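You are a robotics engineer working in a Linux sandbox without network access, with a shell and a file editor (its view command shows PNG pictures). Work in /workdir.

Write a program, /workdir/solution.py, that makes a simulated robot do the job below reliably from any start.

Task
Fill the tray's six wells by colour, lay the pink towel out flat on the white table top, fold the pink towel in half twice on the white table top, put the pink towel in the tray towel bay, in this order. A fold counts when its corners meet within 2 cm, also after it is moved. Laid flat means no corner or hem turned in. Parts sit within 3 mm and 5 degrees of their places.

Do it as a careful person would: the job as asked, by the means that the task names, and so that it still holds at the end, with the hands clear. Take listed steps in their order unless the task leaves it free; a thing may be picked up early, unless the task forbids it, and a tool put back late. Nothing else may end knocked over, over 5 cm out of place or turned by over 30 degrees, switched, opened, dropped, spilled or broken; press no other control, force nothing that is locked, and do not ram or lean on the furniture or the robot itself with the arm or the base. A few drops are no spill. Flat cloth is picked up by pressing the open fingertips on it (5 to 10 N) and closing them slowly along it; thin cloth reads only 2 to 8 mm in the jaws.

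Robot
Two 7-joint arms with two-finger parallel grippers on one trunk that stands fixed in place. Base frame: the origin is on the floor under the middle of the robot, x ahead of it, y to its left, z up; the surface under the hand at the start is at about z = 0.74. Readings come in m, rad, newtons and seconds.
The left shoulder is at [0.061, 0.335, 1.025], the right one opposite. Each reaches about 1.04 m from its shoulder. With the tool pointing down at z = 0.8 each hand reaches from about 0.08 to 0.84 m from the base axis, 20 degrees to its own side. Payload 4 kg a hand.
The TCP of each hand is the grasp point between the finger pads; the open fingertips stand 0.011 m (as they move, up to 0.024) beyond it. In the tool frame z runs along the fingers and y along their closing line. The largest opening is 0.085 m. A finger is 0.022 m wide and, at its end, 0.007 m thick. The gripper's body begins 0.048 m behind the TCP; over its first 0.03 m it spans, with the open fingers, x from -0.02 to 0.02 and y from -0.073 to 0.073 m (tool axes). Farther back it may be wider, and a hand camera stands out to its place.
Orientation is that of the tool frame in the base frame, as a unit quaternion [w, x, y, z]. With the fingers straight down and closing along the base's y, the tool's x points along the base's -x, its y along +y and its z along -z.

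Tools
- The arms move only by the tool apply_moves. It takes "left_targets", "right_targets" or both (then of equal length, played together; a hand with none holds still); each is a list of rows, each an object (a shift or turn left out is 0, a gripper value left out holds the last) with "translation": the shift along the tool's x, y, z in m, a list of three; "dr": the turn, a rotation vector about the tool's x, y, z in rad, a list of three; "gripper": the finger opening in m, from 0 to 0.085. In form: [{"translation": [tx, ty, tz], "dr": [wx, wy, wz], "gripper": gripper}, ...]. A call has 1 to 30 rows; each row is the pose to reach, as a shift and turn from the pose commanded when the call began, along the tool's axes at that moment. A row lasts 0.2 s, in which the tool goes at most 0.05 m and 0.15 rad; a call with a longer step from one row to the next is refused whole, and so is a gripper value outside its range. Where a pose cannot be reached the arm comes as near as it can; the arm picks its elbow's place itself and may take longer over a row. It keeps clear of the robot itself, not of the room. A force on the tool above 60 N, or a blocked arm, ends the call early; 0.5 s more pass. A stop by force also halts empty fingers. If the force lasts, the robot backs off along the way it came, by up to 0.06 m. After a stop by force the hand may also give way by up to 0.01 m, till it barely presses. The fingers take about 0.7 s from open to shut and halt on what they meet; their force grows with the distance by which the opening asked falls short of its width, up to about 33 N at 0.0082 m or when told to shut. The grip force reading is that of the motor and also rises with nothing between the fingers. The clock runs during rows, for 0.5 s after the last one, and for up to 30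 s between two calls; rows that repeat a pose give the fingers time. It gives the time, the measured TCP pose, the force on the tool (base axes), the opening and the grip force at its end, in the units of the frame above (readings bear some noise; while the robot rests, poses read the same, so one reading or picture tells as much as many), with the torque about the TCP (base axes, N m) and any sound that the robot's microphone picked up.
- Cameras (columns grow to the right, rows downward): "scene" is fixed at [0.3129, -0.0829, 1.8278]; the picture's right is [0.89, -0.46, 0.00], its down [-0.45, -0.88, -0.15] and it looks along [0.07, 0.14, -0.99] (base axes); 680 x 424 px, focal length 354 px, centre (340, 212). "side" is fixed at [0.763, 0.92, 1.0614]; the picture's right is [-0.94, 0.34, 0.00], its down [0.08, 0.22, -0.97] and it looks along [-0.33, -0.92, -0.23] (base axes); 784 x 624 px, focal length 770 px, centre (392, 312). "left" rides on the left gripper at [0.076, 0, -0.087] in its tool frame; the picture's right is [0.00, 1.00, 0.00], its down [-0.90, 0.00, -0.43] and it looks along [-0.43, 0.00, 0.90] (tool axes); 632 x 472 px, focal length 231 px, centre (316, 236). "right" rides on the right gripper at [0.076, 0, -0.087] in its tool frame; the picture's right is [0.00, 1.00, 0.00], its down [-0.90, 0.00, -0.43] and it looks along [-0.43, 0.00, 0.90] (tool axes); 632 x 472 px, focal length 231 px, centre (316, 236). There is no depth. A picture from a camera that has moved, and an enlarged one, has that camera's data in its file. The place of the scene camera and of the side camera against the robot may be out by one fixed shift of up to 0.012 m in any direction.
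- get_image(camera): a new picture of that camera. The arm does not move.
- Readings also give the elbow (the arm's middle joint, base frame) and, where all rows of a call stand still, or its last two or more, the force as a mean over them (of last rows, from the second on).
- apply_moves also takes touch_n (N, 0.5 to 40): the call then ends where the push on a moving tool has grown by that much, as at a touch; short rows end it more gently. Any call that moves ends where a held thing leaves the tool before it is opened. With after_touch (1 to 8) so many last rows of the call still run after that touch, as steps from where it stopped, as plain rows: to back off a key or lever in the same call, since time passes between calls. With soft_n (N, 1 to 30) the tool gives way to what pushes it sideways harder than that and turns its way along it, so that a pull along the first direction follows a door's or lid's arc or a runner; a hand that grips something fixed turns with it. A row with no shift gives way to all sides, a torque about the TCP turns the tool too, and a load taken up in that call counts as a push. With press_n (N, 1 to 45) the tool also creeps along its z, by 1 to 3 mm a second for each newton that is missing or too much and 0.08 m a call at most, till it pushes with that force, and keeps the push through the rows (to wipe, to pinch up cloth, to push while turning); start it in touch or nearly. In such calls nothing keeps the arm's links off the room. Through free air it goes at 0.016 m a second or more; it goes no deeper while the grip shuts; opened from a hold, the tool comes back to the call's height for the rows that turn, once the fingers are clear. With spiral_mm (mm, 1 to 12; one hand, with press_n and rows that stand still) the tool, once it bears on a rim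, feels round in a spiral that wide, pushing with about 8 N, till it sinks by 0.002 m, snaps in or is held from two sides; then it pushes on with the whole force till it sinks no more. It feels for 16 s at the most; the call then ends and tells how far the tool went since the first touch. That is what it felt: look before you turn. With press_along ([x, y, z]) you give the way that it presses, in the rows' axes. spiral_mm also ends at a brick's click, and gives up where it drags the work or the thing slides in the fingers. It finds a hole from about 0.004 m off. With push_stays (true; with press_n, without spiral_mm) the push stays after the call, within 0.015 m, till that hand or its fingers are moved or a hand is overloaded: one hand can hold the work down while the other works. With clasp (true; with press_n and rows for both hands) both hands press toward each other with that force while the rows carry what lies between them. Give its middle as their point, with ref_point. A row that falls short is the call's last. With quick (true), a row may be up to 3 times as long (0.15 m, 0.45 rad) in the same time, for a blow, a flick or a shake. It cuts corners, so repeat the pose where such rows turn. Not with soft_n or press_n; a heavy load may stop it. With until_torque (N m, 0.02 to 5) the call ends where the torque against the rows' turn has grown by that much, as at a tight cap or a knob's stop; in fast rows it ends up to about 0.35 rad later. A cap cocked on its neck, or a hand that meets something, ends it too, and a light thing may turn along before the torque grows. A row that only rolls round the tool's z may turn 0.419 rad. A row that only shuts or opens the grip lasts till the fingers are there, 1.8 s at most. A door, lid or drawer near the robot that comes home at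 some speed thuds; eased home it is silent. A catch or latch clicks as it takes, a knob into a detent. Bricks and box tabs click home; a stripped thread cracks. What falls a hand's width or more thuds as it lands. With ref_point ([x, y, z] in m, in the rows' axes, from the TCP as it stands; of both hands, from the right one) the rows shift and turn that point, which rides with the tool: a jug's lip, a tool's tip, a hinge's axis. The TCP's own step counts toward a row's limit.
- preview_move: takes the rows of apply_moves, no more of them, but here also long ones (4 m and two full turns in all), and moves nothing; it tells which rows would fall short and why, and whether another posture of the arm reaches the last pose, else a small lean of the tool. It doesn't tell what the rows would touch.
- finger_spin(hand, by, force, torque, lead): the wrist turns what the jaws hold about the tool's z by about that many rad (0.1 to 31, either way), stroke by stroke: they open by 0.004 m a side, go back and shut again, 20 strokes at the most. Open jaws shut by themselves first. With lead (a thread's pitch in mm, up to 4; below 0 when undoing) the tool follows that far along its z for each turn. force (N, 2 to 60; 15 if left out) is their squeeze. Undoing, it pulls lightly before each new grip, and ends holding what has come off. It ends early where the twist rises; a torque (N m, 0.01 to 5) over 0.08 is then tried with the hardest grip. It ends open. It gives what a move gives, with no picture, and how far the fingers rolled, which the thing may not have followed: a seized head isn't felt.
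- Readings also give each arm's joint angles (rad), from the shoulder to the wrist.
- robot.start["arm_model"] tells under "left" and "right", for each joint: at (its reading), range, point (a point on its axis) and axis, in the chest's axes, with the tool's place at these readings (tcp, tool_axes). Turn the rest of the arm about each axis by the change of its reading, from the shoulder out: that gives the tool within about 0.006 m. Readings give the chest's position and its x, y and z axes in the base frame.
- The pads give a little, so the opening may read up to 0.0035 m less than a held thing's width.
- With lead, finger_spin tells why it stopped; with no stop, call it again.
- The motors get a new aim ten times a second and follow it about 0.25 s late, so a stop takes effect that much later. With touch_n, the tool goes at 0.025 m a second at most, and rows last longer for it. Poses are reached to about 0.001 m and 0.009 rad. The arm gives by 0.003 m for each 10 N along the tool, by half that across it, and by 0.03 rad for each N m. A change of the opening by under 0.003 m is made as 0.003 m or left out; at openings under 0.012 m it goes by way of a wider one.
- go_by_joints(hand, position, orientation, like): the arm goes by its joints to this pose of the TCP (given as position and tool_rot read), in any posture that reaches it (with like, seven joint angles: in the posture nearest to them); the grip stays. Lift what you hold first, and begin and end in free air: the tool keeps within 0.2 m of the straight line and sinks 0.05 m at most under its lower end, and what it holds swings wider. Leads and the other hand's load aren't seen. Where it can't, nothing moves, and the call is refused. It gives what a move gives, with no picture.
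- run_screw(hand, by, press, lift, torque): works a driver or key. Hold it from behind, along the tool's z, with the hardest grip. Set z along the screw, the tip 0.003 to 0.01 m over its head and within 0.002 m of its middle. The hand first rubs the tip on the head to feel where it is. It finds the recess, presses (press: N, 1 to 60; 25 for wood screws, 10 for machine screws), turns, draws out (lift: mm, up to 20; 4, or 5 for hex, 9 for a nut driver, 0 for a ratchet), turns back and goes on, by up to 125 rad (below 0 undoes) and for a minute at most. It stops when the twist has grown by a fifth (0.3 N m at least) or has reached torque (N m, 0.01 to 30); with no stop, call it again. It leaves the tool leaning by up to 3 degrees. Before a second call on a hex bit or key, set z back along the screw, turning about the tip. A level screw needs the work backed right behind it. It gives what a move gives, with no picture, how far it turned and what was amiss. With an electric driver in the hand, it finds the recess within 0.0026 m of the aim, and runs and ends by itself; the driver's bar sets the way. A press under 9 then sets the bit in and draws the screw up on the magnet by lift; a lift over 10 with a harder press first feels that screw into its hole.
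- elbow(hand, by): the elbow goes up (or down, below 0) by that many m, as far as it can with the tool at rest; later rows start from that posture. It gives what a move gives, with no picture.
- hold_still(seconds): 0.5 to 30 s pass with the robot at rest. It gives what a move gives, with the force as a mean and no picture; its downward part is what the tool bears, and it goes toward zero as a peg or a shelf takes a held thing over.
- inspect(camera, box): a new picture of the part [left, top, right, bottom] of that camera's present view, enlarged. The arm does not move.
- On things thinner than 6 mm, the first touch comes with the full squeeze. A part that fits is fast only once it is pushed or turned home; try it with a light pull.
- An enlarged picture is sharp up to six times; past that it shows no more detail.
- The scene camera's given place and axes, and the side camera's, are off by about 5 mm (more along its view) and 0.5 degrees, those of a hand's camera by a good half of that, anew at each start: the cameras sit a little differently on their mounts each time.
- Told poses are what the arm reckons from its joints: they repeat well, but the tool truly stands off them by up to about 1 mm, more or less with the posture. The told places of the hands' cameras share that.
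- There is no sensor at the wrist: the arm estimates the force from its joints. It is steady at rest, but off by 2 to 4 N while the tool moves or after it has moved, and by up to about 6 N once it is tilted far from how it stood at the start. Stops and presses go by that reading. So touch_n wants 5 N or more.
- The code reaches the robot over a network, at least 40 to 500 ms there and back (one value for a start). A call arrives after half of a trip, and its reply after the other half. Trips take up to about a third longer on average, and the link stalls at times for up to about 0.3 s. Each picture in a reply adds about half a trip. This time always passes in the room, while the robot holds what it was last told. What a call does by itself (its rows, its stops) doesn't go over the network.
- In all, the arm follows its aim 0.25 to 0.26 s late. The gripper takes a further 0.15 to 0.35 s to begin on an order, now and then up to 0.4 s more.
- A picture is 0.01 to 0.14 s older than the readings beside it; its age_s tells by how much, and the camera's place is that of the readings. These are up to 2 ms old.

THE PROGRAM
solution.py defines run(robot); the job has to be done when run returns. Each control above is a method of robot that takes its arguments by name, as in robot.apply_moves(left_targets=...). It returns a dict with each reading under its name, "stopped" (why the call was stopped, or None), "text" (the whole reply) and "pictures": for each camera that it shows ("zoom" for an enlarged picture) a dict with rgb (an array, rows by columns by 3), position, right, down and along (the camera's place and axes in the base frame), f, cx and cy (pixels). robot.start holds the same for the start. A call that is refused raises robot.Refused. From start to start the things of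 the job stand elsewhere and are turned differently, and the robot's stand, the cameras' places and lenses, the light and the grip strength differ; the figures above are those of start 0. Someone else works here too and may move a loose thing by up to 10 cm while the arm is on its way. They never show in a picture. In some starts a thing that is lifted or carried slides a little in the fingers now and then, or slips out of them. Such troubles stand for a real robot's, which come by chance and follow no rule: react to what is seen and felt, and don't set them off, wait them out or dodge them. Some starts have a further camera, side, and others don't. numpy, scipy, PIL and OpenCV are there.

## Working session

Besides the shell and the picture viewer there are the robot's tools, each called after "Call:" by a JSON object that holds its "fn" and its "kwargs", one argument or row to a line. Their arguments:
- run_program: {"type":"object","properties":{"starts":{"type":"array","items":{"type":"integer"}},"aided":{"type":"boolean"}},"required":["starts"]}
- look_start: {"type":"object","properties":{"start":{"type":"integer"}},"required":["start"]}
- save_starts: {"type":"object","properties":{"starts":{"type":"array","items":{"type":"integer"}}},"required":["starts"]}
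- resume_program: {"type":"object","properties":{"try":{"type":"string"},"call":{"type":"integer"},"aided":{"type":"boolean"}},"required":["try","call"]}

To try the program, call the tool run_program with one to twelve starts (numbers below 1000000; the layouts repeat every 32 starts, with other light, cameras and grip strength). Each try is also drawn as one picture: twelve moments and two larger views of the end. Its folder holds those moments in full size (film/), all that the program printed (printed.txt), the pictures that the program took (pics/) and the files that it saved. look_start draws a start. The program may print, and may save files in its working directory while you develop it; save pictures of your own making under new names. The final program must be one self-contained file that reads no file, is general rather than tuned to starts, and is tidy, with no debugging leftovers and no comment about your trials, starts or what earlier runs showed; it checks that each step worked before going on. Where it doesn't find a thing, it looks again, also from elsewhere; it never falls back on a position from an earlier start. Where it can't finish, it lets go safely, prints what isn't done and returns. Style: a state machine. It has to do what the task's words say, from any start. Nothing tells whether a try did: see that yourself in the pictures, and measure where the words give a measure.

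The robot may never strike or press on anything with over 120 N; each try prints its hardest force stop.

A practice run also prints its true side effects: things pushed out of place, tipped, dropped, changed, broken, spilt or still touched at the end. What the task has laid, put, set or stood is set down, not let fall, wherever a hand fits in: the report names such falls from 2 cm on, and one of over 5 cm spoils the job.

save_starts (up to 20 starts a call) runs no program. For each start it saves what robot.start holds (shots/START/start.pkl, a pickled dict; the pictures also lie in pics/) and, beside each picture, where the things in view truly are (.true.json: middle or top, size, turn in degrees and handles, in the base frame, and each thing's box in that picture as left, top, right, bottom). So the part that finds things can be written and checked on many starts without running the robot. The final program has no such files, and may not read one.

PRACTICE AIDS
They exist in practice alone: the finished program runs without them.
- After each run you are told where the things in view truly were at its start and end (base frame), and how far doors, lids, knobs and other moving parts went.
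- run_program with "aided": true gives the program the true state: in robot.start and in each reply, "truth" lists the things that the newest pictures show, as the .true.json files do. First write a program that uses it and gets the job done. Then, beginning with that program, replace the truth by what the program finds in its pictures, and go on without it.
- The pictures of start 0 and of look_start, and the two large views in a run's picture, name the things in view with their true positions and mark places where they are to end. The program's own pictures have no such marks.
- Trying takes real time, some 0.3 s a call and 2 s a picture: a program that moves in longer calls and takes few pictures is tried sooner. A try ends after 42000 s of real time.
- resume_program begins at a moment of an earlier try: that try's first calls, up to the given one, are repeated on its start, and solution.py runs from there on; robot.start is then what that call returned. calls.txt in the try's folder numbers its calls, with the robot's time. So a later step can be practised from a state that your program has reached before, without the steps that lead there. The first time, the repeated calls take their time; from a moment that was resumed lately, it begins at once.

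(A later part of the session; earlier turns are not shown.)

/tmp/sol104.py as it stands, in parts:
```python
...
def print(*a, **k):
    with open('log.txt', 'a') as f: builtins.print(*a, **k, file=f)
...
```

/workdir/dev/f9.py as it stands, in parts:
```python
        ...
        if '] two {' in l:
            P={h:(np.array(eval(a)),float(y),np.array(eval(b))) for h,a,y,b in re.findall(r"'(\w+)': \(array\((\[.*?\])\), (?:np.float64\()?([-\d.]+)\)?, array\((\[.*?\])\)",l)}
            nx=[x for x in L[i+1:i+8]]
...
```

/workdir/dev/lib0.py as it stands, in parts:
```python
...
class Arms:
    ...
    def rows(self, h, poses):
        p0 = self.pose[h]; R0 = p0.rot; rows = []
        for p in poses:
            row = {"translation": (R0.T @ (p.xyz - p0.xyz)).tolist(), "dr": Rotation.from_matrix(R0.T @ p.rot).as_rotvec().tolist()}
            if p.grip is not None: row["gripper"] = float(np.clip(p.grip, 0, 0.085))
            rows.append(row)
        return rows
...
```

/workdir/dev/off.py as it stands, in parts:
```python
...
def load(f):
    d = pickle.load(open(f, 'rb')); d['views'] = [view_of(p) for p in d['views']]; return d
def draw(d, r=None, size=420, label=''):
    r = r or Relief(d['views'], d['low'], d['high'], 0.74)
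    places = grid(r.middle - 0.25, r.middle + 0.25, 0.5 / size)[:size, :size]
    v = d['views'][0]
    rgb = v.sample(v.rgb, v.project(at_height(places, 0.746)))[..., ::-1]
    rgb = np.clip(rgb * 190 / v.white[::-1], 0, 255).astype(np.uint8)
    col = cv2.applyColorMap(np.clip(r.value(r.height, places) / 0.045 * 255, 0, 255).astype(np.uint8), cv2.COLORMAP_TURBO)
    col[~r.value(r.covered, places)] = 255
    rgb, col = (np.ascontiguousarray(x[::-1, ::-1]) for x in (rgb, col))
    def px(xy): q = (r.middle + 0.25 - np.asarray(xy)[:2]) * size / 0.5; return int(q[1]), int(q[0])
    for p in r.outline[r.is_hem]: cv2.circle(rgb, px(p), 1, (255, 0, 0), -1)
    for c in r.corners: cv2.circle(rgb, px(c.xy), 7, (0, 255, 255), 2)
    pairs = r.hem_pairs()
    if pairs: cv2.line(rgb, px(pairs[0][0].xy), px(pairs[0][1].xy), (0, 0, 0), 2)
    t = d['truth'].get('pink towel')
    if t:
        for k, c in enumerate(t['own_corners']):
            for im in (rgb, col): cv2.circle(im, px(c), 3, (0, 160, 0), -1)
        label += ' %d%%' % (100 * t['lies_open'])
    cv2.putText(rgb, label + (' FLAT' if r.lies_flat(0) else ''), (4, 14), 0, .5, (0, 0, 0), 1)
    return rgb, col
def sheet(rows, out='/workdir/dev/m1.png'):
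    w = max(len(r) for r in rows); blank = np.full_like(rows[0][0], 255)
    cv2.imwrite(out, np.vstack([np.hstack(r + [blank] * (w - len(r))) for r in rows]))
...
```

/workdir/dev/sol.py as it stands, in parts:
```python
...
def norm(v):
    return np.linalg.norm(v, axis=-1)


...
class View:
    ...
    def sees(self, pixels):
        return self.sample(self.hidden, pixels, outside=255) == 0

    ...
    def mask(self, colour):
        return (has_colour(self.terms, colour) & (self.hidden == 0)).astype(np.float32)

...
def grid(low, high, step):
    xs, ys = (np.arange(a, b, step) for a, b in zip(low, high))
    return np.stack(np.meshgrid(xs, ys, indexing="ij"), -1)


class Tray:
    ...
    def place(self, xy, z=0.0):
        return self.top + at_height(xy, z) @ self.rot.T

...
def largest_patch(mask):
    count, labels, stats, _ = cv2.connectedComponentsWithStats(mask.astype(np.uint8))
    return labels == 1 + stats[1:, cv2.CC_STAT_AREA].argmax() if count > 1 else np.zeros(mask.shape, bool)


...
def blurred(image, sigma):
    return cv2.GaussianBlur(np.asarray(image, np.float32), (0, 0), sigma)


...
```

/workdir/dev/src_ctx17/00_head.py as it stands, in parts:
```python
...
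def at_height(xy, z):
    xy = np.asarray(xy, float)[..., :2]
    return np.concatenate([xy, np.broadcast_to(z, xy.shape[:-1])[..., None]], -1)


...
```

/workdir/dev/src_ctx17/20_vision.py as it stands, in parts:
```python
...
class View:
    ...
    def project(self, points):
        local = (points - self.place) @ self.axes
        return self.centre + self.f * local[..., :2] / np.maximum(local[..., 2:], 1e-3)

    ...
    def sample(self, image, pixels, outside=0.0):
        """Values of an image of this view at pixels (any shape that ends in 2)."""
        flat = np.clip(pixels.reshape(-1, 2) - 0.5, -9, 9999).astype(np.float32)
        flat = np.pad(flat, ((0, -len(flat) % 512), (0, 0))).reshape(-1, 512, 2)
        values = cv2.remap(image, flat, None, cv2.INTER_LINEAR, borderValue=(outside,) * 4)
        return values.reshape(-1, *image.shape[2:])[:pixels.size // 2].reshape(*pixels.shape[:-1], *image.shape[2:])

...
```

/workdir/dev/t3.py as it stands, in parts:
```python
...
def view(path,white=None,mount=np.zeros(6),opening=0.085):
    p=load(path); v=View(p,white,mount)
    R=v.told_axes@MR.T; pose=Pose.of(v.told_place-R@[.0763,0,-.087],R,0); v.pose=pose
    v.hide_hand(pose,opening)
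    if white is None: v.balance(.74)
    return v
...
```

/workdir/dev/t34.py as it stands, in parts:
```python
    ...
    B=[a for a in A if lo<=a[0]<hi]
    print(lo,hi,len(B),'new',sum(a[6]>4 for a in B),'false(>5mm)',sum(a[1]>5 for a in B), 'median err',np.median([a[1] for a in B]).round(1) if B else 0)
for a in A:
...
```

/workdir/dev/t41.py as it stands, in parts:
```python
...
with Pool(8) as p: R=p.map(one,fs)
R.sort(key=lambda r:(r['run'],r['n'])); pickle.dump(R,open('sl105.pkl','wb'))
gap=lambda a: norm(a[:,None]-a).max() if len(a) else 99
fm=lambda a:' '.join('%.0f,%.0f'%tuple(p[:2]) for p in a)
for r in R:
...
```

```bash
cd /workdir/dev; sed -n '/^class View/,/^class Eyes/p' src/20_vision.py; grep -n "pink" src/00_head.py src/20_vision.py; cat > t42.py <<'EOF'
from off import *
R=[r for r in pickle.load(open('sl105.pkl','rb')) if r['floor']>0]
size=200; rows=[]; vi=int(sys.argv[1])
for r in R:
    d=load(r['f']); v=d['views'][vi]
    c={n:np.array(d['truth']['pink towel']['own_corners'][i]) for n,i in d['ids'].items()}
    off=grid((-0.05,-0.05),(0.03,0.03),0.08/size)[:size,:size]; zz=0.748
    px=v.project(at_height(d['guess']+off@d['outward'],zz))
    rgb=v.sample(v.rgb,px)/v.white
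    L=np.log(np.dstack([blurred(rgb[...,k],1.5) for k in range(3)])+0.01)
    m=L[...,0]-L[...,1]+0.41*(L[...,2]-L[...,1])
    im=np.ascontiguousarray(np.clip(rgb[...,::-1]*240,0,255).astype(np.uint8))
    col=cv2.applyColorMap(np.clip((m+0.1)/0.8*255,0,255).astype(np.uint8),cv2.COLORMAP_TURBO)
    for n,p in c.items():
        q=v.place+(p-v.place)*(zz-v.place[2])/(p[2]-v.place[2]); o=(d['outward']@(q[:2]-d['guess'])+0.05)*size/0.08
        cv2.circle(im,(int(o[1]),int(o[0])),2,(0,160,0),-1); cv2.putText(im,n,(int(o[1])+3,int(o[0])-3),0,.4,(0,0,0),1)
    cv2.putText(im,f"{r['run']}:{r['n']}",(4,14),0,.5,(0,0,0),1); rows+= [im,col]
sheet([rows[k:k+8] for k in range(0,len(rows),8)])
EOF
python3 t42.py 0
```

```text
class View:
    """One picture with its camera. mount is the camera's own small shift and turn."""

    def __init__(self, picture, white, mount=np.zeros(6)):
        self.rgb = cv2.GaussianBlur(picture["rgb"].astype(np.float32), (0, 0), 0.8)
        self.height, self.width = self.rgb.shape[:2]
        self.f = picture["f"]
        self.centre = np.array([picture["cx"], picture["cy"]], float)
        self.told_place = np.array(picture["position"], float)
        self.told_axes = np.array([picture["right"], picture["down"], picture["along"]], float).T
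        self.white = white
        self.hidden = np.zeros((self.height, self.width), np.uint8)
        self.remount(mount)

    def remount(self, mount):
        self.place = self.told_place + self.told_axes @ mount[:3]
        self.axes = self.told_axes @ turn_about(mount[3:])

    def project(self, points):
        local = (points - self.place) @ self.axes
        return self.centre + self.f * local[..., :2] / np.maximum(local[..., 2:], 1e-3)

    def rays(self, pixels):
        return at_height((pixels - self.centre) / self.f, 1.0) @ self.axes.T

    def on_level(self, pixels, z):
        rays = self.rays(pixels)
        return self.place + rays * (z - self.place[2]) / np.minimum(rays[..., 2:], -1e-3)

    def sample(self, image, pixels, outside=0.0):
        """Values of an image of this view at pixels (any shape that ends in 2)."""
        flat = np.clip(pixels.reshape(-1, 2) - 0.5, -9, 9999).astype(np.float32)
        flat = np.pad(flat, ((0, -len(flat) % 512), (0, 0))).reshape(-1, 512, 2)
        values = cv2.remap(image, flat, None, cv2.INTER_LINEAR, borderValue=(outside,) * 4)
        return values.reshape(-1, *image.shape[2:])[:pixels.size // 2].reshape(*pixels.shape[:-1], *image.shape[2:])

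    def sees(self, pixels):
        return self.sample(self.hidden, pixels, outside=255) == 0

    def covered_by(self, pieces, margin=0):
        """The pixels that convex pieces in front of the camera take up."""
        covered = np.zeros((self.height, self.width), np.uint8)
        for piece in pieces:
            hull = cv2.convexHull(np.clip(self.project(piece), -2e4, 2e4).astype(np.int32))
            cv2.fillConvexPoly(covered, hull, 255)
            if margin:
                cv2.polylines(covered, [hull], True, 255, 2 * margin)
        return covered

    def hide(self, pieces, margin=0):
        """Marks what convex pieces take up as not to be used."""
        self.hidden |= self.covered_by(pieces, margin)

    def without(self, pieces):
        """A copy of the view in which convex pieces are hidden too."""
        view = copy.copy(self)
        view.hidden = self.hidden | self.covered_by(pieces, 2)
        return view

    def hide_hand(self, pose, opening):
        for box in hand_boxes(opening)[:-1]:
            corners = np.array(list(itertools.product(*np.maximum(box, [-1, -1, -0.09]).T)))
            points = pose.xyz + corners @ pose.rot.T
            if ((points - self.place) @ self.axes[:, 2]).min() > 0.005:
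                self.hide([points], margin=round(self.f * 0.015))

    def terms(self):
        return colour_terms(self.rgb, self.white)

    def mask(self, colour):
        return (has_colour(self.terms, colour) & (self.hidden == 0)).astype(np.float32)

    def balance(self, table_z):
        """Takes the white from the bare table, where enough of it is in view."""
        pixels = np.stack(np.meshgrid(np.arange(4, self.width, 8), np.arange(4, self.height, 8)), -1) + 0.5
        ground = self.on_level(pixels, table_z)
        rgb = self.sample(self.rgb, pixels)
        bare = self.sees(pixels) & (np.abs(ground[..., 0] - 0.58) < 0.3) & (np.abs(ground[..., 1]) < 0.45)
        if self.white is None:
            pale = bare & (rgb.max(-1) < 1.45 * rgb.min(-1))
            pale = rgb[pale] if pale.sum() > 50 else rgb.reshape(-1, 3)
            redness = np.log((pale[:, 0] + 2) / (pale[:, 1] + 2))
            self.white = np.median(pale[redness < np.percentile(redness, 15) + 0.1], 0)
        _, saturation, brightness = colour_terms(rgb, self.white)
        bare &= (saturation < 0.15) & (brightness > -0.6)
        if bare.mean() > 0.12:
            self.white = np.median(rgb[bare], 0)

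    def edges(self, colour, pixels, normals, reach):
        """Looks along the outward normals for the edge at which the colour ends. Returns how
        far from the pixels that is, whether an edge was found, and whether one could be."""
        half = max(2, round(self.f / 200))
        steps = np.arange(-reach - half - 1, reach + half + 2)
        line = pixels[:, None] + steps[:, None] * normals[:, None]
        aside = left_of(normals)[:, None] * half / 4
        rgb = sum(self.sample(self.rgb, line + k * aside) for k in range(-2, 3)) / 5
        seen = self.sees(line)
        coloured = np.cumsum(has_colour(colour_terms(rgb, self.white), colour, pale=True), 1)
        slope = norm(np.gradient(rgb, axis=1))
        at = np.arange(half + 1, len(steps) - half - 1)
        inside = (coloured[:, at - 1] - coloured[:, at - half - 1]) / half
        outside = (coloured[:, at + half + 1] - coloured[:, at + 1]) / half
        peak = (slope[:, at] >= slope[:, at - 1]) & (slope[:, at] > slope[:, at + 1]) & seen[:, at]
        quality = peak * slope[:, at] / (slope[:, at] + 4) * inside * (1 - 0.6 * outside)
        best = (quality * np.exp(-(steps[at] / reach) ** 2)).argmax(1)
        rows = np.arange(len(pixels))
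        before, top, after = (slope[rows, at[best] + k] for k in (-1, 0, 1))
        offset = steps[at[best]] + 0.5 * (after - before) / np.maximum(2 * top - before - after, 1e-6)
        return offset, quality[rows, best] > 0.17, seen[:, len(steps) // 2]


class Eyes:
src/20_vision.py:9:           "pink": (-14, 38, 0.14, 0.19, 0.72)}
```

View /workdir/dev/m1.png

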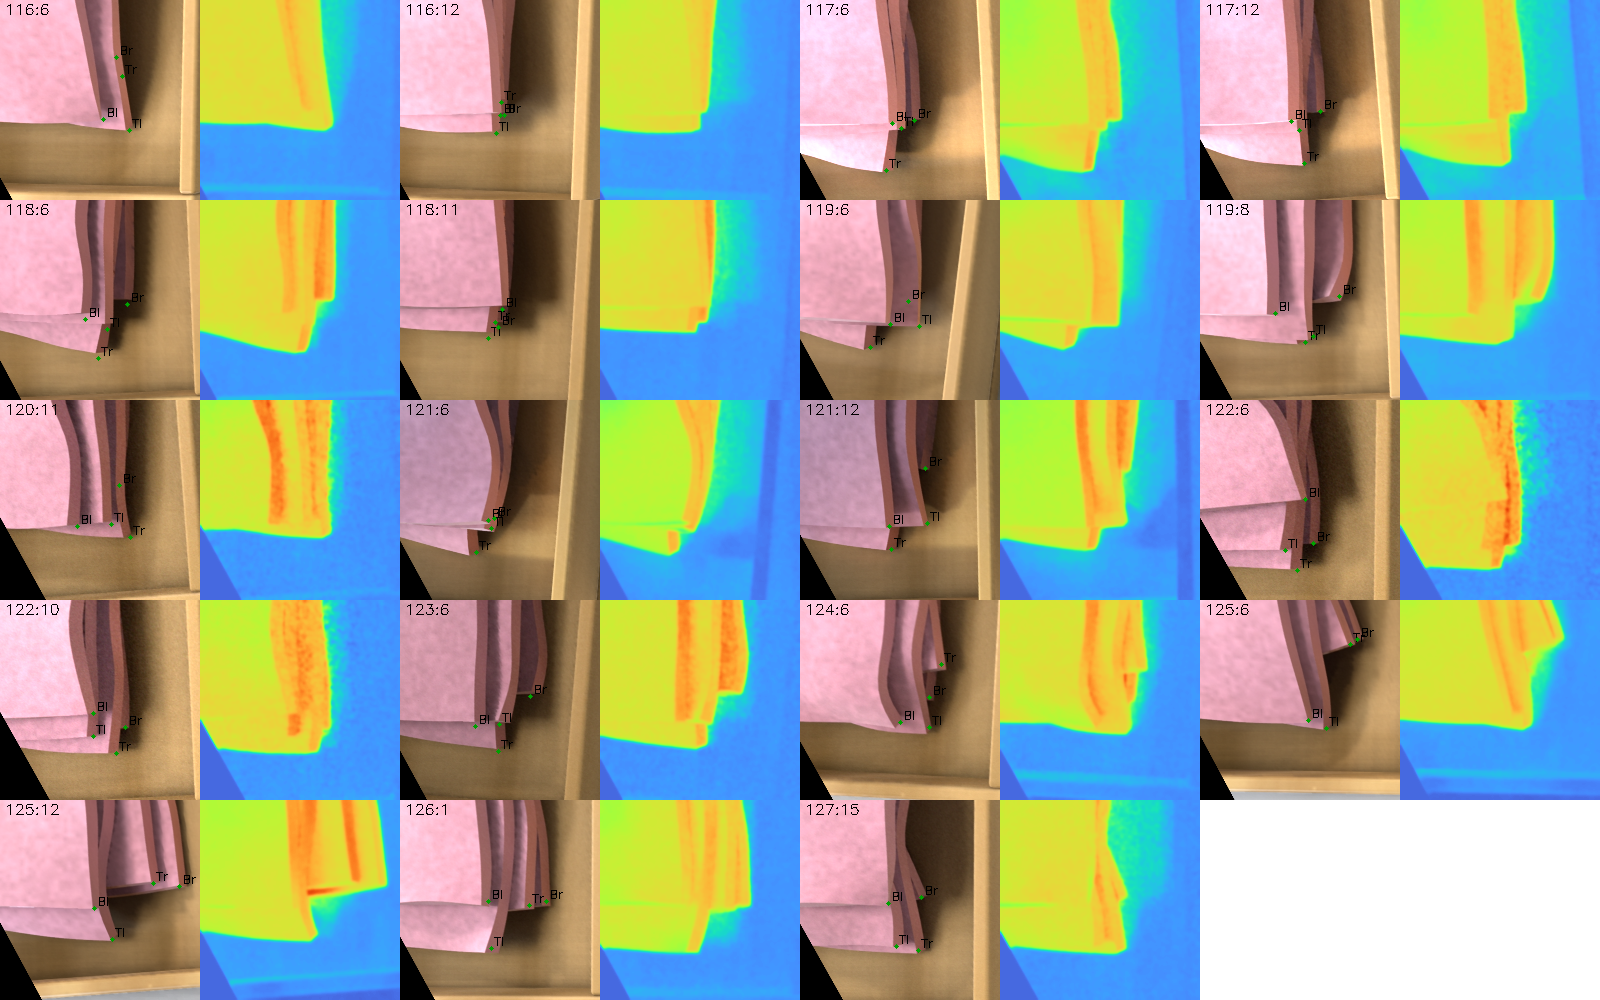

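```bash
cd /workdir/dev; python3 t40.py 280 124:1 125:1,2 118:7,9 116:3,4 120:1,2 126:1
```

```text
(no output)
```

View /workdir/dev/m1.png

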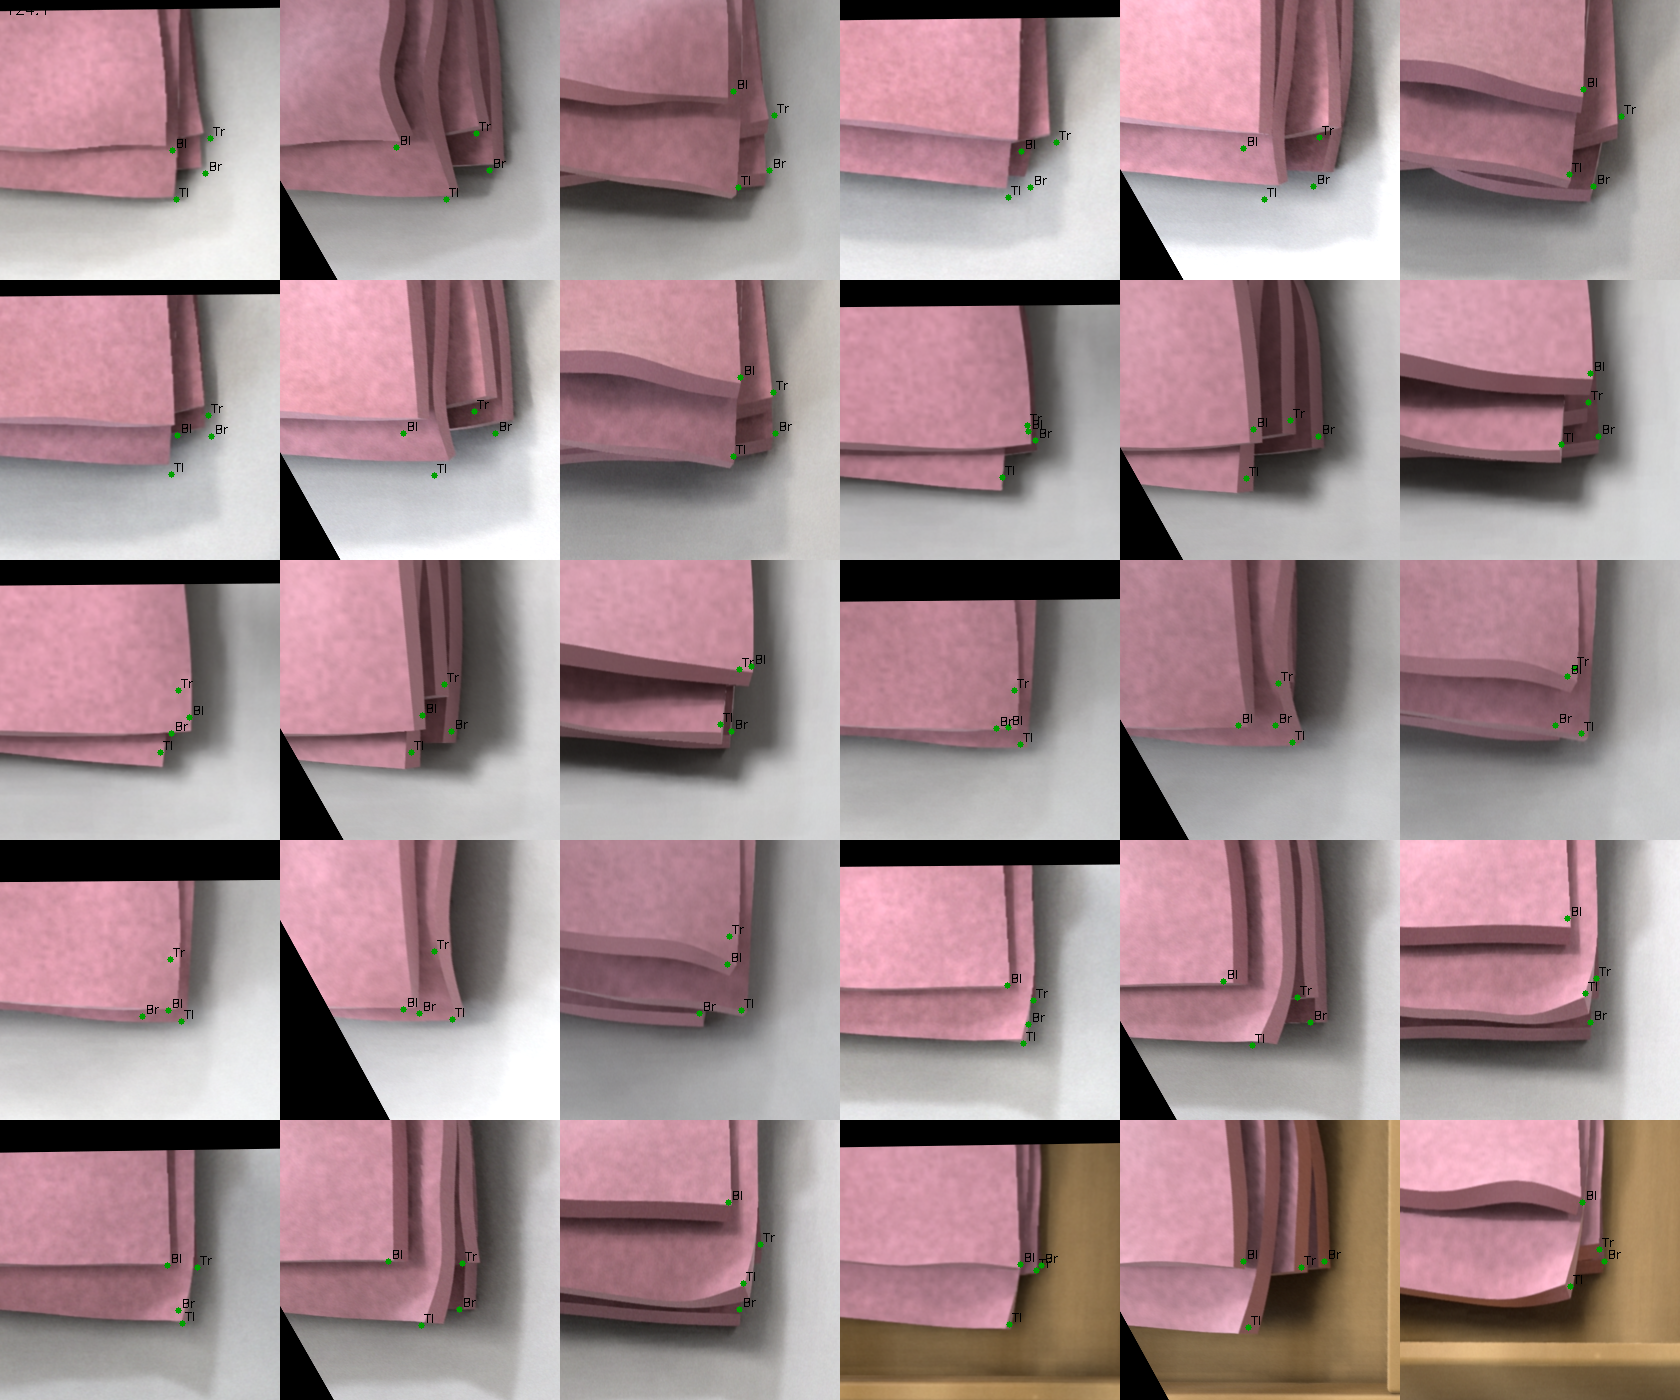

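```bash
cd /workdir/dev; cat > t43.py <<'EOF'
from off import *
from multiprocessing import Pool
def cloth_in(view,pixels,q=0.8):
    red,green,blue=(np.log(blurred(view.sample(np.ascontiguousarray(view.rgb[...,k]),pixels),1.5)/view.white[k]+0.01) for k in range(3))
    redness=red-green+0.41*(blue-green)
    pink=view.sample(view.mask("pink"),pixels)>0.5
    if not pink.any(): return pink
    return largest_patch(cv2.morphologyEx((redness>q*np.median(redness[pink])).astype(np.uint8),cv2.MORPH_OPEN,np.ones((5,5))))
def hem_ends(view,guess,outward,z,reach,length=10,thr=0.014,dbg=None):
    offsets=grid((-reach,)*2,(reach,)*2,0.0004)
    pixels=view.project(at_height(guess+offsets@outward,z))
    cloth=blurred(cloth_in(view,pixels),1)
    light=blurred(view.sample(np.log(view.rgb.sum(-1)+6),pixels),1)+cloth
    seen=cv2.erode(view.sees(pixels).astype(np.uint8),np.ones((9,9)))
    drop=np.maximum(-np.gradient(light,axis=0),0)*(np.roll(cloth,2,0)>0.5)*seen
    crest=drop>=np.maximum(np.roll(drop,1,0),np.roll(drop,-1,0))
    crest&=drop>np.abs(np.gradient(light,axis=1))
    edge=cv2.dilate((np.clip(drop/thr-0.6,0,1)*crest).astype(np.float32),np.ones((3,1)))
    share=cv2.filter2D(edge,-1,np.ones((1,length))/length,anchor=(length-1,0),borderType=cv2.BORDER_CONSTANT)
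    n,lab=cv2.connectedComponents(cv2.dilate((share>0.9).astype(np.uint8),np.ones((3,9))))
    out=[]
    for k in range(1,n):
        p=offsets[(lab==k)&(share>0.9)]; out.append(guess+p[p[:,1]>=p[:,1].max()-0.0009].mean(0)@outward)
    if dbg is not None: dbg.update(pixels=pixels,share=share,cloth=cloth)
    return out
def oc(view,guess,outward,z,reach):
    offsets = grid((-reach,) * 2, (reach,) * 2, 0.0004)
    pixels = view.project(at_height(guess + offsets @ outward, z))
    cloth=cloth_in(view,pixels)
    seen = cv2.erode(view.sees(pixels).astype(np.uint8), np.ones((25, 25)), borderValue=0) > 0
    share = np.where(cloth & seen, blurred(cloth, 3.5), 1.0)
    return list(guess + offsets[(share == cv2.erode(share, np.ones((15, 15)))) & (share < 0.39)] @ outward)
LEN=int(sys.argv[1]); THR=float(sys.argv[2])
def one(r):
    d=load(r['f']); o=d['outward']; g=d['guess']; z=0.74+d['floor']
    loc=lambda ps:(np.array(ps).reshape(-1,2)-g)@o.T*1000
    mid=g-np.array([0.010,0.0])@o; dbg={}; v=d['views'][0]
    r=dict(r,ends=loc(hem_ends(v,mid,o,z,0.035,LEN,THR,dbg)),far=loc(oc(v,mid,o,z,0.035)))
    im=np.ascontiguousarray(np.clip(v.sample(v.rgb,dbg['pixels'])[...,::-1]/v.white[::-1]*230,0,255).astype(np.uint8))
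    im[dbg['share']>0.9]=(255,0,0)
    P=lambda p:(int((p[1]+35)/.4),int((p[0]+45)/.4))
    for p in r['far']: cv2.circle(im,P(p),3,(0,255,255),1)
    for n,p in r['true'].items(): cv2.circle(im,P([p[0],p[1]-p[2]*0.9]),2,(0,160,0),-1)
    cv2.putText(im,f"{r['run']}:{r['n']}",(4,14),0,.5,(0,0,0),1); r['im']=im[:170,30:170]
    return r
with Pool(8) as p: R=p.map(one,pickle.load(open('sl105.pkl','rb')))
gap=lambda a: norm(a[:,None]-a).max() if len(a) else 99
fm=lambda a:' '.join('%.0f,%.0f'%tuple(p[:2]) for p in a); ims=[]; G=[]
for r in R:
    t=np.array([r['true'][k] for k in ('Br','Tr','Tl','Bl')])
    if not len(r['top']): continue
    lo,hi=r['top'].min(0),r['top'].max(0)
    a=r['far'].copy(); a[:,1]=a[:,1].clip(lo[1],None); b=r['ends'].copy(); b[:,1]=b[:,1].clip(lo[1],None)
    a[:,0]=a[:,0].clip(None,hi[0]); b[:,0]=b[:,0].clip(None,hi[0])
    g=[gap(t[:,:2]),gap(r['top']),gap(np.vstack([r['top'],a])),gap(np.vstack([r['top'],b])),gap(np.vstack([r['top'],a,b]))]
    if g[1]<20.5 or r['floor']:
        ims.append(r['im']); G.append(g)
        if abs(g[3]-g[0])>2 or abs(g[4]-g[0])>2: print(r['run'],r['n'],'B' if r['floor'] else ' ','true %.0f top %.0f +far %.0f +ends %.0f both %.0f'%tuple(g),'| T',fm(t),'| far',fm(r['far']),'| ends',fm(r['ends']))
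G=np.array(G); print(len(G))
for k in range(1,5): print(k,'false acc',((G[:,k]<18.5)&(G[:,0]>20)).sum(),'acc',(G[:,k]<18.5).sum(),'false rej',((G[:,k]>=18.5)&(G[:,0]<17.5)).sum(),'median err',np.median(G[:,k]-G[:,0]).round(1))
sheet([ims[k:k+12] for k in range(0,len(ims),12)])
EOF
python3 t43.py 8 0.014
```

```text
116 2   true 12 top 9 +far 9 +ends 9 both 9 | T -2,-4 -9,-1 4,2 -4,-2 | far  | ends -5,-19 3,-6
116 3   true 16 top 6 +far 6 +ends 7 both 7 | T -3,-6 -14,-0 2,2 -2,-2 | far  | ends -2,-17 2,-3
116 4   true 19 top 5 +far 5 +ends 5 both 5 | T -0,-10 -17,-2 1,2 -1,-2 | far  | ends -2,-15 1,-3
116 5   true 24 top 5 +far 5 +ends 5 both 5 | T -21,-6 -18,-1 2,2 -2,-2 | far 1,1 | ends 2,1
118 11 B true 16 top 13 +far 13 +ends 13 both 13 | T 1,-11 -1,-7 5,-4 -5,4 | far 2,-15 | ends -8,-10 -1,-11 2,-15
120 5   true 60 top 15 +far 30 +ends 29 both 30 | T -53,6 -21,7 7,3 -7,-3 | far -22,8 | ends -21,7 -8,-11 7,2
120 8   true 19 top 9 +far 21 +ends 21 both 21 | T -13,6 6,3 1,3 -1,-3 | far -15,8 | ends -14,7 -1,-18 -1,-3 5,2
120 9   true 21 top 9 +far 23 +ends 22 both 23 | T -14,7 6,3 0,3 -0,-3 | far -16,9 | ends -15,9 -1,-17 -1,-3 6,3
120 10   true 22 top 9 +far 24 +ends 24 both 24 | T -15,9 6,2 0,3 -0,-3 | far -16,11 | ends -16,11 6,2 -0,-5
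120 11 B true 21 top 7 +far 7 +ends 7 both 7 | T -16,-2 5,2 -0,3 0,-3 | far  | ends -1,-12 5,-3
121 10   true 25 top 19 +far 19 +ends 19 both 19 | T -11,-3 11,-13 0,2 -0,-2 | far 1,-7 11,-17 | ends 0,-20 1,-8 11,-18
122 1   true 21 top 20 +far 23 +ends 20 both 23 | T -12,3 6,-5 8,-1 -8,1 | far -12,-1 -8,-1 9,-15 | ends -8,-1 11,-17
125 7   true 22 top 16 +far 26 +ends 25 both 26 | T -9,13 -4,12 8,-1 -8,1 | far -14,15 2,-6 | ends -13,-12 -13,15 -8,9 3,-8
127 15 B true 21 top 20 +far 20 +ends 33 both 33 | T -11,-2 10,-3 8,-4 -8,3 | far  | ends -22,-19 -11,-3 -8,-20 11,-5
66
1 false acc 16 acc 48 false rej 0 median err -2.9
2 false acc 7 acc 36 false rej 0 median err -0.3
3 false acc 2 acc 32 false rej 0 median err -0.3
4 false acc 2 acc 30 false rej 0 median err 0.1
```

View /workdir/dev/m1.png

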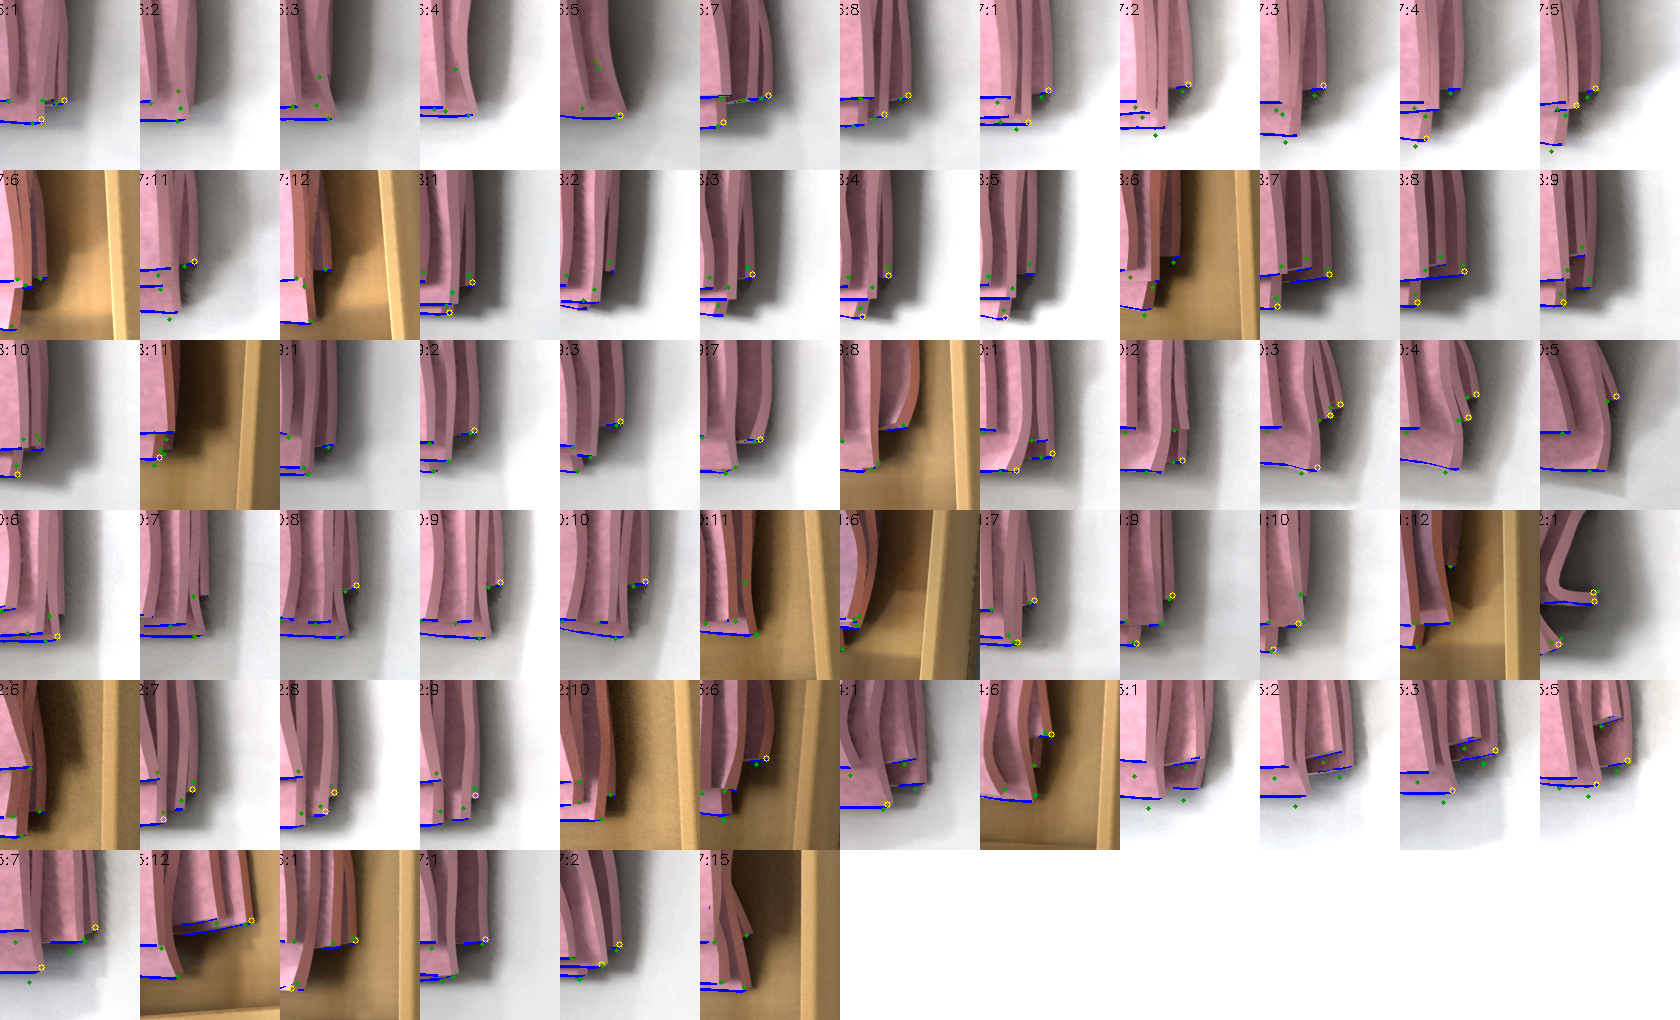

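```bash
cd /workdir/dev; sed -i 's/^    crest&=drop>np.abs/    if len(sys.argv)<4: crest\&=drop>np.abs/' t43.py; python3 t43.py 8 0.014 x | tail -12 | cut -c1-170; cat > g15.py <<'EOF'
import pickle,glob,numpy as np
np.set_printoptions(precision=1,suppress=True,linewidth=200)
R=[]
for f in sorted(glob.glob('../runs/105_*/transfers.pkl')):
    with open(f,'rb') as o:
        while 1:
            try: R.append(pickle.load(o))
            except EOFError: break
def rel(s):
    u=s['to_left']; o=np.array([-u,[u[1],-u[0]]]); c=np.array([s['c'][k][:2] for k in ('Br','Tr','Tl','Bl')]); return (c[:3]-c[3])@o.T*1000
gap=lambda a:np.linalg.norm(np.vstack([a,[0,0]])[:,None]-np.vstack([a,[0,0]]),axis=-1).max()
for r in R: r['b'],r['a']=rel(r['before']),rel(r['after']); r['d']=r['a']-r['b']
def stat(n,S):
    d=np.array([r['d'] for r in S]); print(n,len(S),'mean',d.mean(0).ravel(),'sd',d.std(0).ravel(),'dgap %.1f'%np.mean([gap(r['a'])-gap(r['b']) for r in S]))
F=[r for r in R if r['V']['first']]
for k in 'ba': x=np.array([r[k] for r in F]); print(k,x.mean(0).ravel(),x.std(0).ravel())
stat('first',F)
for S,t in ((F,'F'),([r for r in R if gap(r['b'])<22],'all')):
  for k in ('side','lat','z'):
    for v in sorted({r['V'][k] for r in R}): stat(f'{t} {k} {v}',[r for r in S if r['V'][k]==v])
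# shift search
a=np.array([r['a'] for r in F]); b=np.array([r['b'] for r in F]); out=[]
for sk in (-2,0,1,2,3,4):
  for al in (-6,-4,-2,0,2,4):
    for fa in (-4,-2,0,2,4):
      s=np.array([[-al,-fa],[sk-al,-fa],[-sk,0]])
      ga=np.array([gap(x+s) for x in a]); gb=np.array([gap(x+s) for x in b]); out.append((ga.mean().round(1),gb.mean().round(1),((ga<18.5)&(gb<18)).mean().round(2),sk,al,fa))
out.sort(); print(out[:8]); print([o for o in out if o[3:]==(0,0,0)])
EOF
python3 g15.py | sed 's/np.float64//g'
```

```text
124 1   true 21 top 15 +far 15 +ends 40 both 40 | T -1,10 -11,11 7,1 -7,-1 | far 5,-4 | ends -34,-16 -14,7 -10,-19 -4,10 6,-4
125 2   true 21 top 15 +far 15 +ends 32 both 32 | T -6,12 -12,10 6,-1 -6,1 | far  | ends -29,3 -16,9 -10,-12 -11,13 1,-5
125 7   true 22 top 16 +far 26 +ends 25 both 26 | T -9,13 -4,12 8,-1 -8,1 | far -14,15 2,-6 | ends -13,-12 -13,15 -9,10 3,-8
126 1 B true 21 top 19 +far 20 +ends 39 both 39 | T -9,9 -7,7 8,-2 -8,2 | far -9,7 11,-18 | ends -29,-11 -9,-21 -8,7 9,-18 11,-14
127 1   true 19 top 19 +far 20 +ends 50 both 50 | T -7,5 8,-8 6,0 -6,-0 | far -9,3 | ends -43,-12 -36,-13 -8,-17 -8,3 5,-11
127 2   true 15 top 11 +far 15 +ends 48 both 48 | T -5,2 7,-8 1,2 -1,-2 | far -7,1 1,-6 | ends -43,-17 -6,1 -3,-8 -2,-17 2,-7 5,-13
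127 15 B true 21 top 20 +far 20 +ends 33 both 33 | T -11,-2 10,-3 8,-4 -8,3 | far  | ends -22,-19 -11,-3 -8,-20 11,-5
66
1 false acc 16 acc 48 false rej 0 median err -2.9
2 false acc 7 acc 36 false rej 0 median err -0.3
3 false acc 0 acc 22 false rej 6 median err 0.3
4 false acc 0 acc 21 false rej 6 median err 0.6
b [ 3.5  5.7 11.1  2.4 13.6  0. ] [3.3 3.7 2.8 4.8 2.5 4.9]
a [ 2.3  2.5  9.6 -0.9 12.9 -1.9] [4.1 4.9 7.7 7.  3.2 4.2]
first 21 mean [-1.3 -3.2 -1.5 -3.3 -0.6 -1.9] sd [5.1 2.7 6.6 3.6 2.7 2. ] dgap 2.4
F side 0.059 13 mean [-0.2 -4.2 -0.3 -4.2 -0.1 -2.6] sd [4.8 2.1 6.8 3.5 2.  1.6] dgap 2.8
F side 0.066 8 mean [-3.  -1.6 -3.5 -1.8 -1.6 -0.8] sd [5.1 2.9 5.7 3.2 3.3 2.1] dgap 1.6
F lat 0.0 13 mean [-0.1 -3.7 -2.6 -2.7 -1.  -2. ] sd [5.5 2.3 7.1 3.4 2.6 1.9] dgap 2.2
F lat 1.0 8 mean [-3.1 -2.4  0.3 -4.1 -0.1 -1.8] sd [3.7 3.1 5.  3.7 2.8 2.1] dgap 2.6
F z 0.022 12 mean [-1.8 -3.6 -2.7 -3.1 -1.5 -2.3] sd [4.4 2.3 6.9 3.3 1.7 1.9] dgap 2.1
F z 0.033 9 mean [-0.5 -2.7  0.1 -3.5  0.4 -1.5] sd [5.8 3.2 5.8 4.  3.3 2. ] dgap 2.7
all side 0.059 42 mean [-1.  -1.6 -1.  -1.6 -1.  -0.6] sd [5.7 3.3 4.9 3.  2.7 2.1] dgap 2.2
all side 0.066 22 mean [-3.2 -0.6 -1.3 -2.3 -1.7 -0.2] sd [5.9 3.2 5.  3.1 2.9 1.9] dgap 1.9
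all lat 0.0 39 mean [-2.4 -0.9 -1.9 -1.2 -1.5 -0.4] sd [6.8 3.6 5.1 2.7 2.7 2.1] dgap 2.2
all lat 1.0 25 mean [-0.8 -1.9  0.3 -2.9 -0.7 -0.5] sd [3.7 2.5 4.4 3.3 2.9 1.9] dgap 2.0
all z 0.022 31 mean [-2.9 -1.5 -2.6 -2.  -2.  -0.3] sd [6.4 3.3 5.3 3.3 2.8 2.3] dgap 2.4
all z 0.033 33 mean [-0.7 -1.   0.3 -1.8 -0.5 -0.5] sd [5.1 3.3 4.1 2.8 2.6 1.7] dgap 1.8
[((17.8), (14.5), (0.57), 2, 2, 4), ((17.8), (14.6), (0.48), 2, 2, 2), ((17.9), (14.7), (0.52), 3, 2, 4), ((17.9), (14.8), (0.48), 1, 2, 2), ((17.9), (14.8), (0.48), 1, 2, 4), ((17.9), (14.8), (0.52), 3, 2, 2), ((17.9), (14.9), (0.43), 2, 2, 0), ((17.9), (15.1), (0.62), 1, 0, 4)]
[((18.0), (15.7), (0.43), 0, 0, 0)]
```

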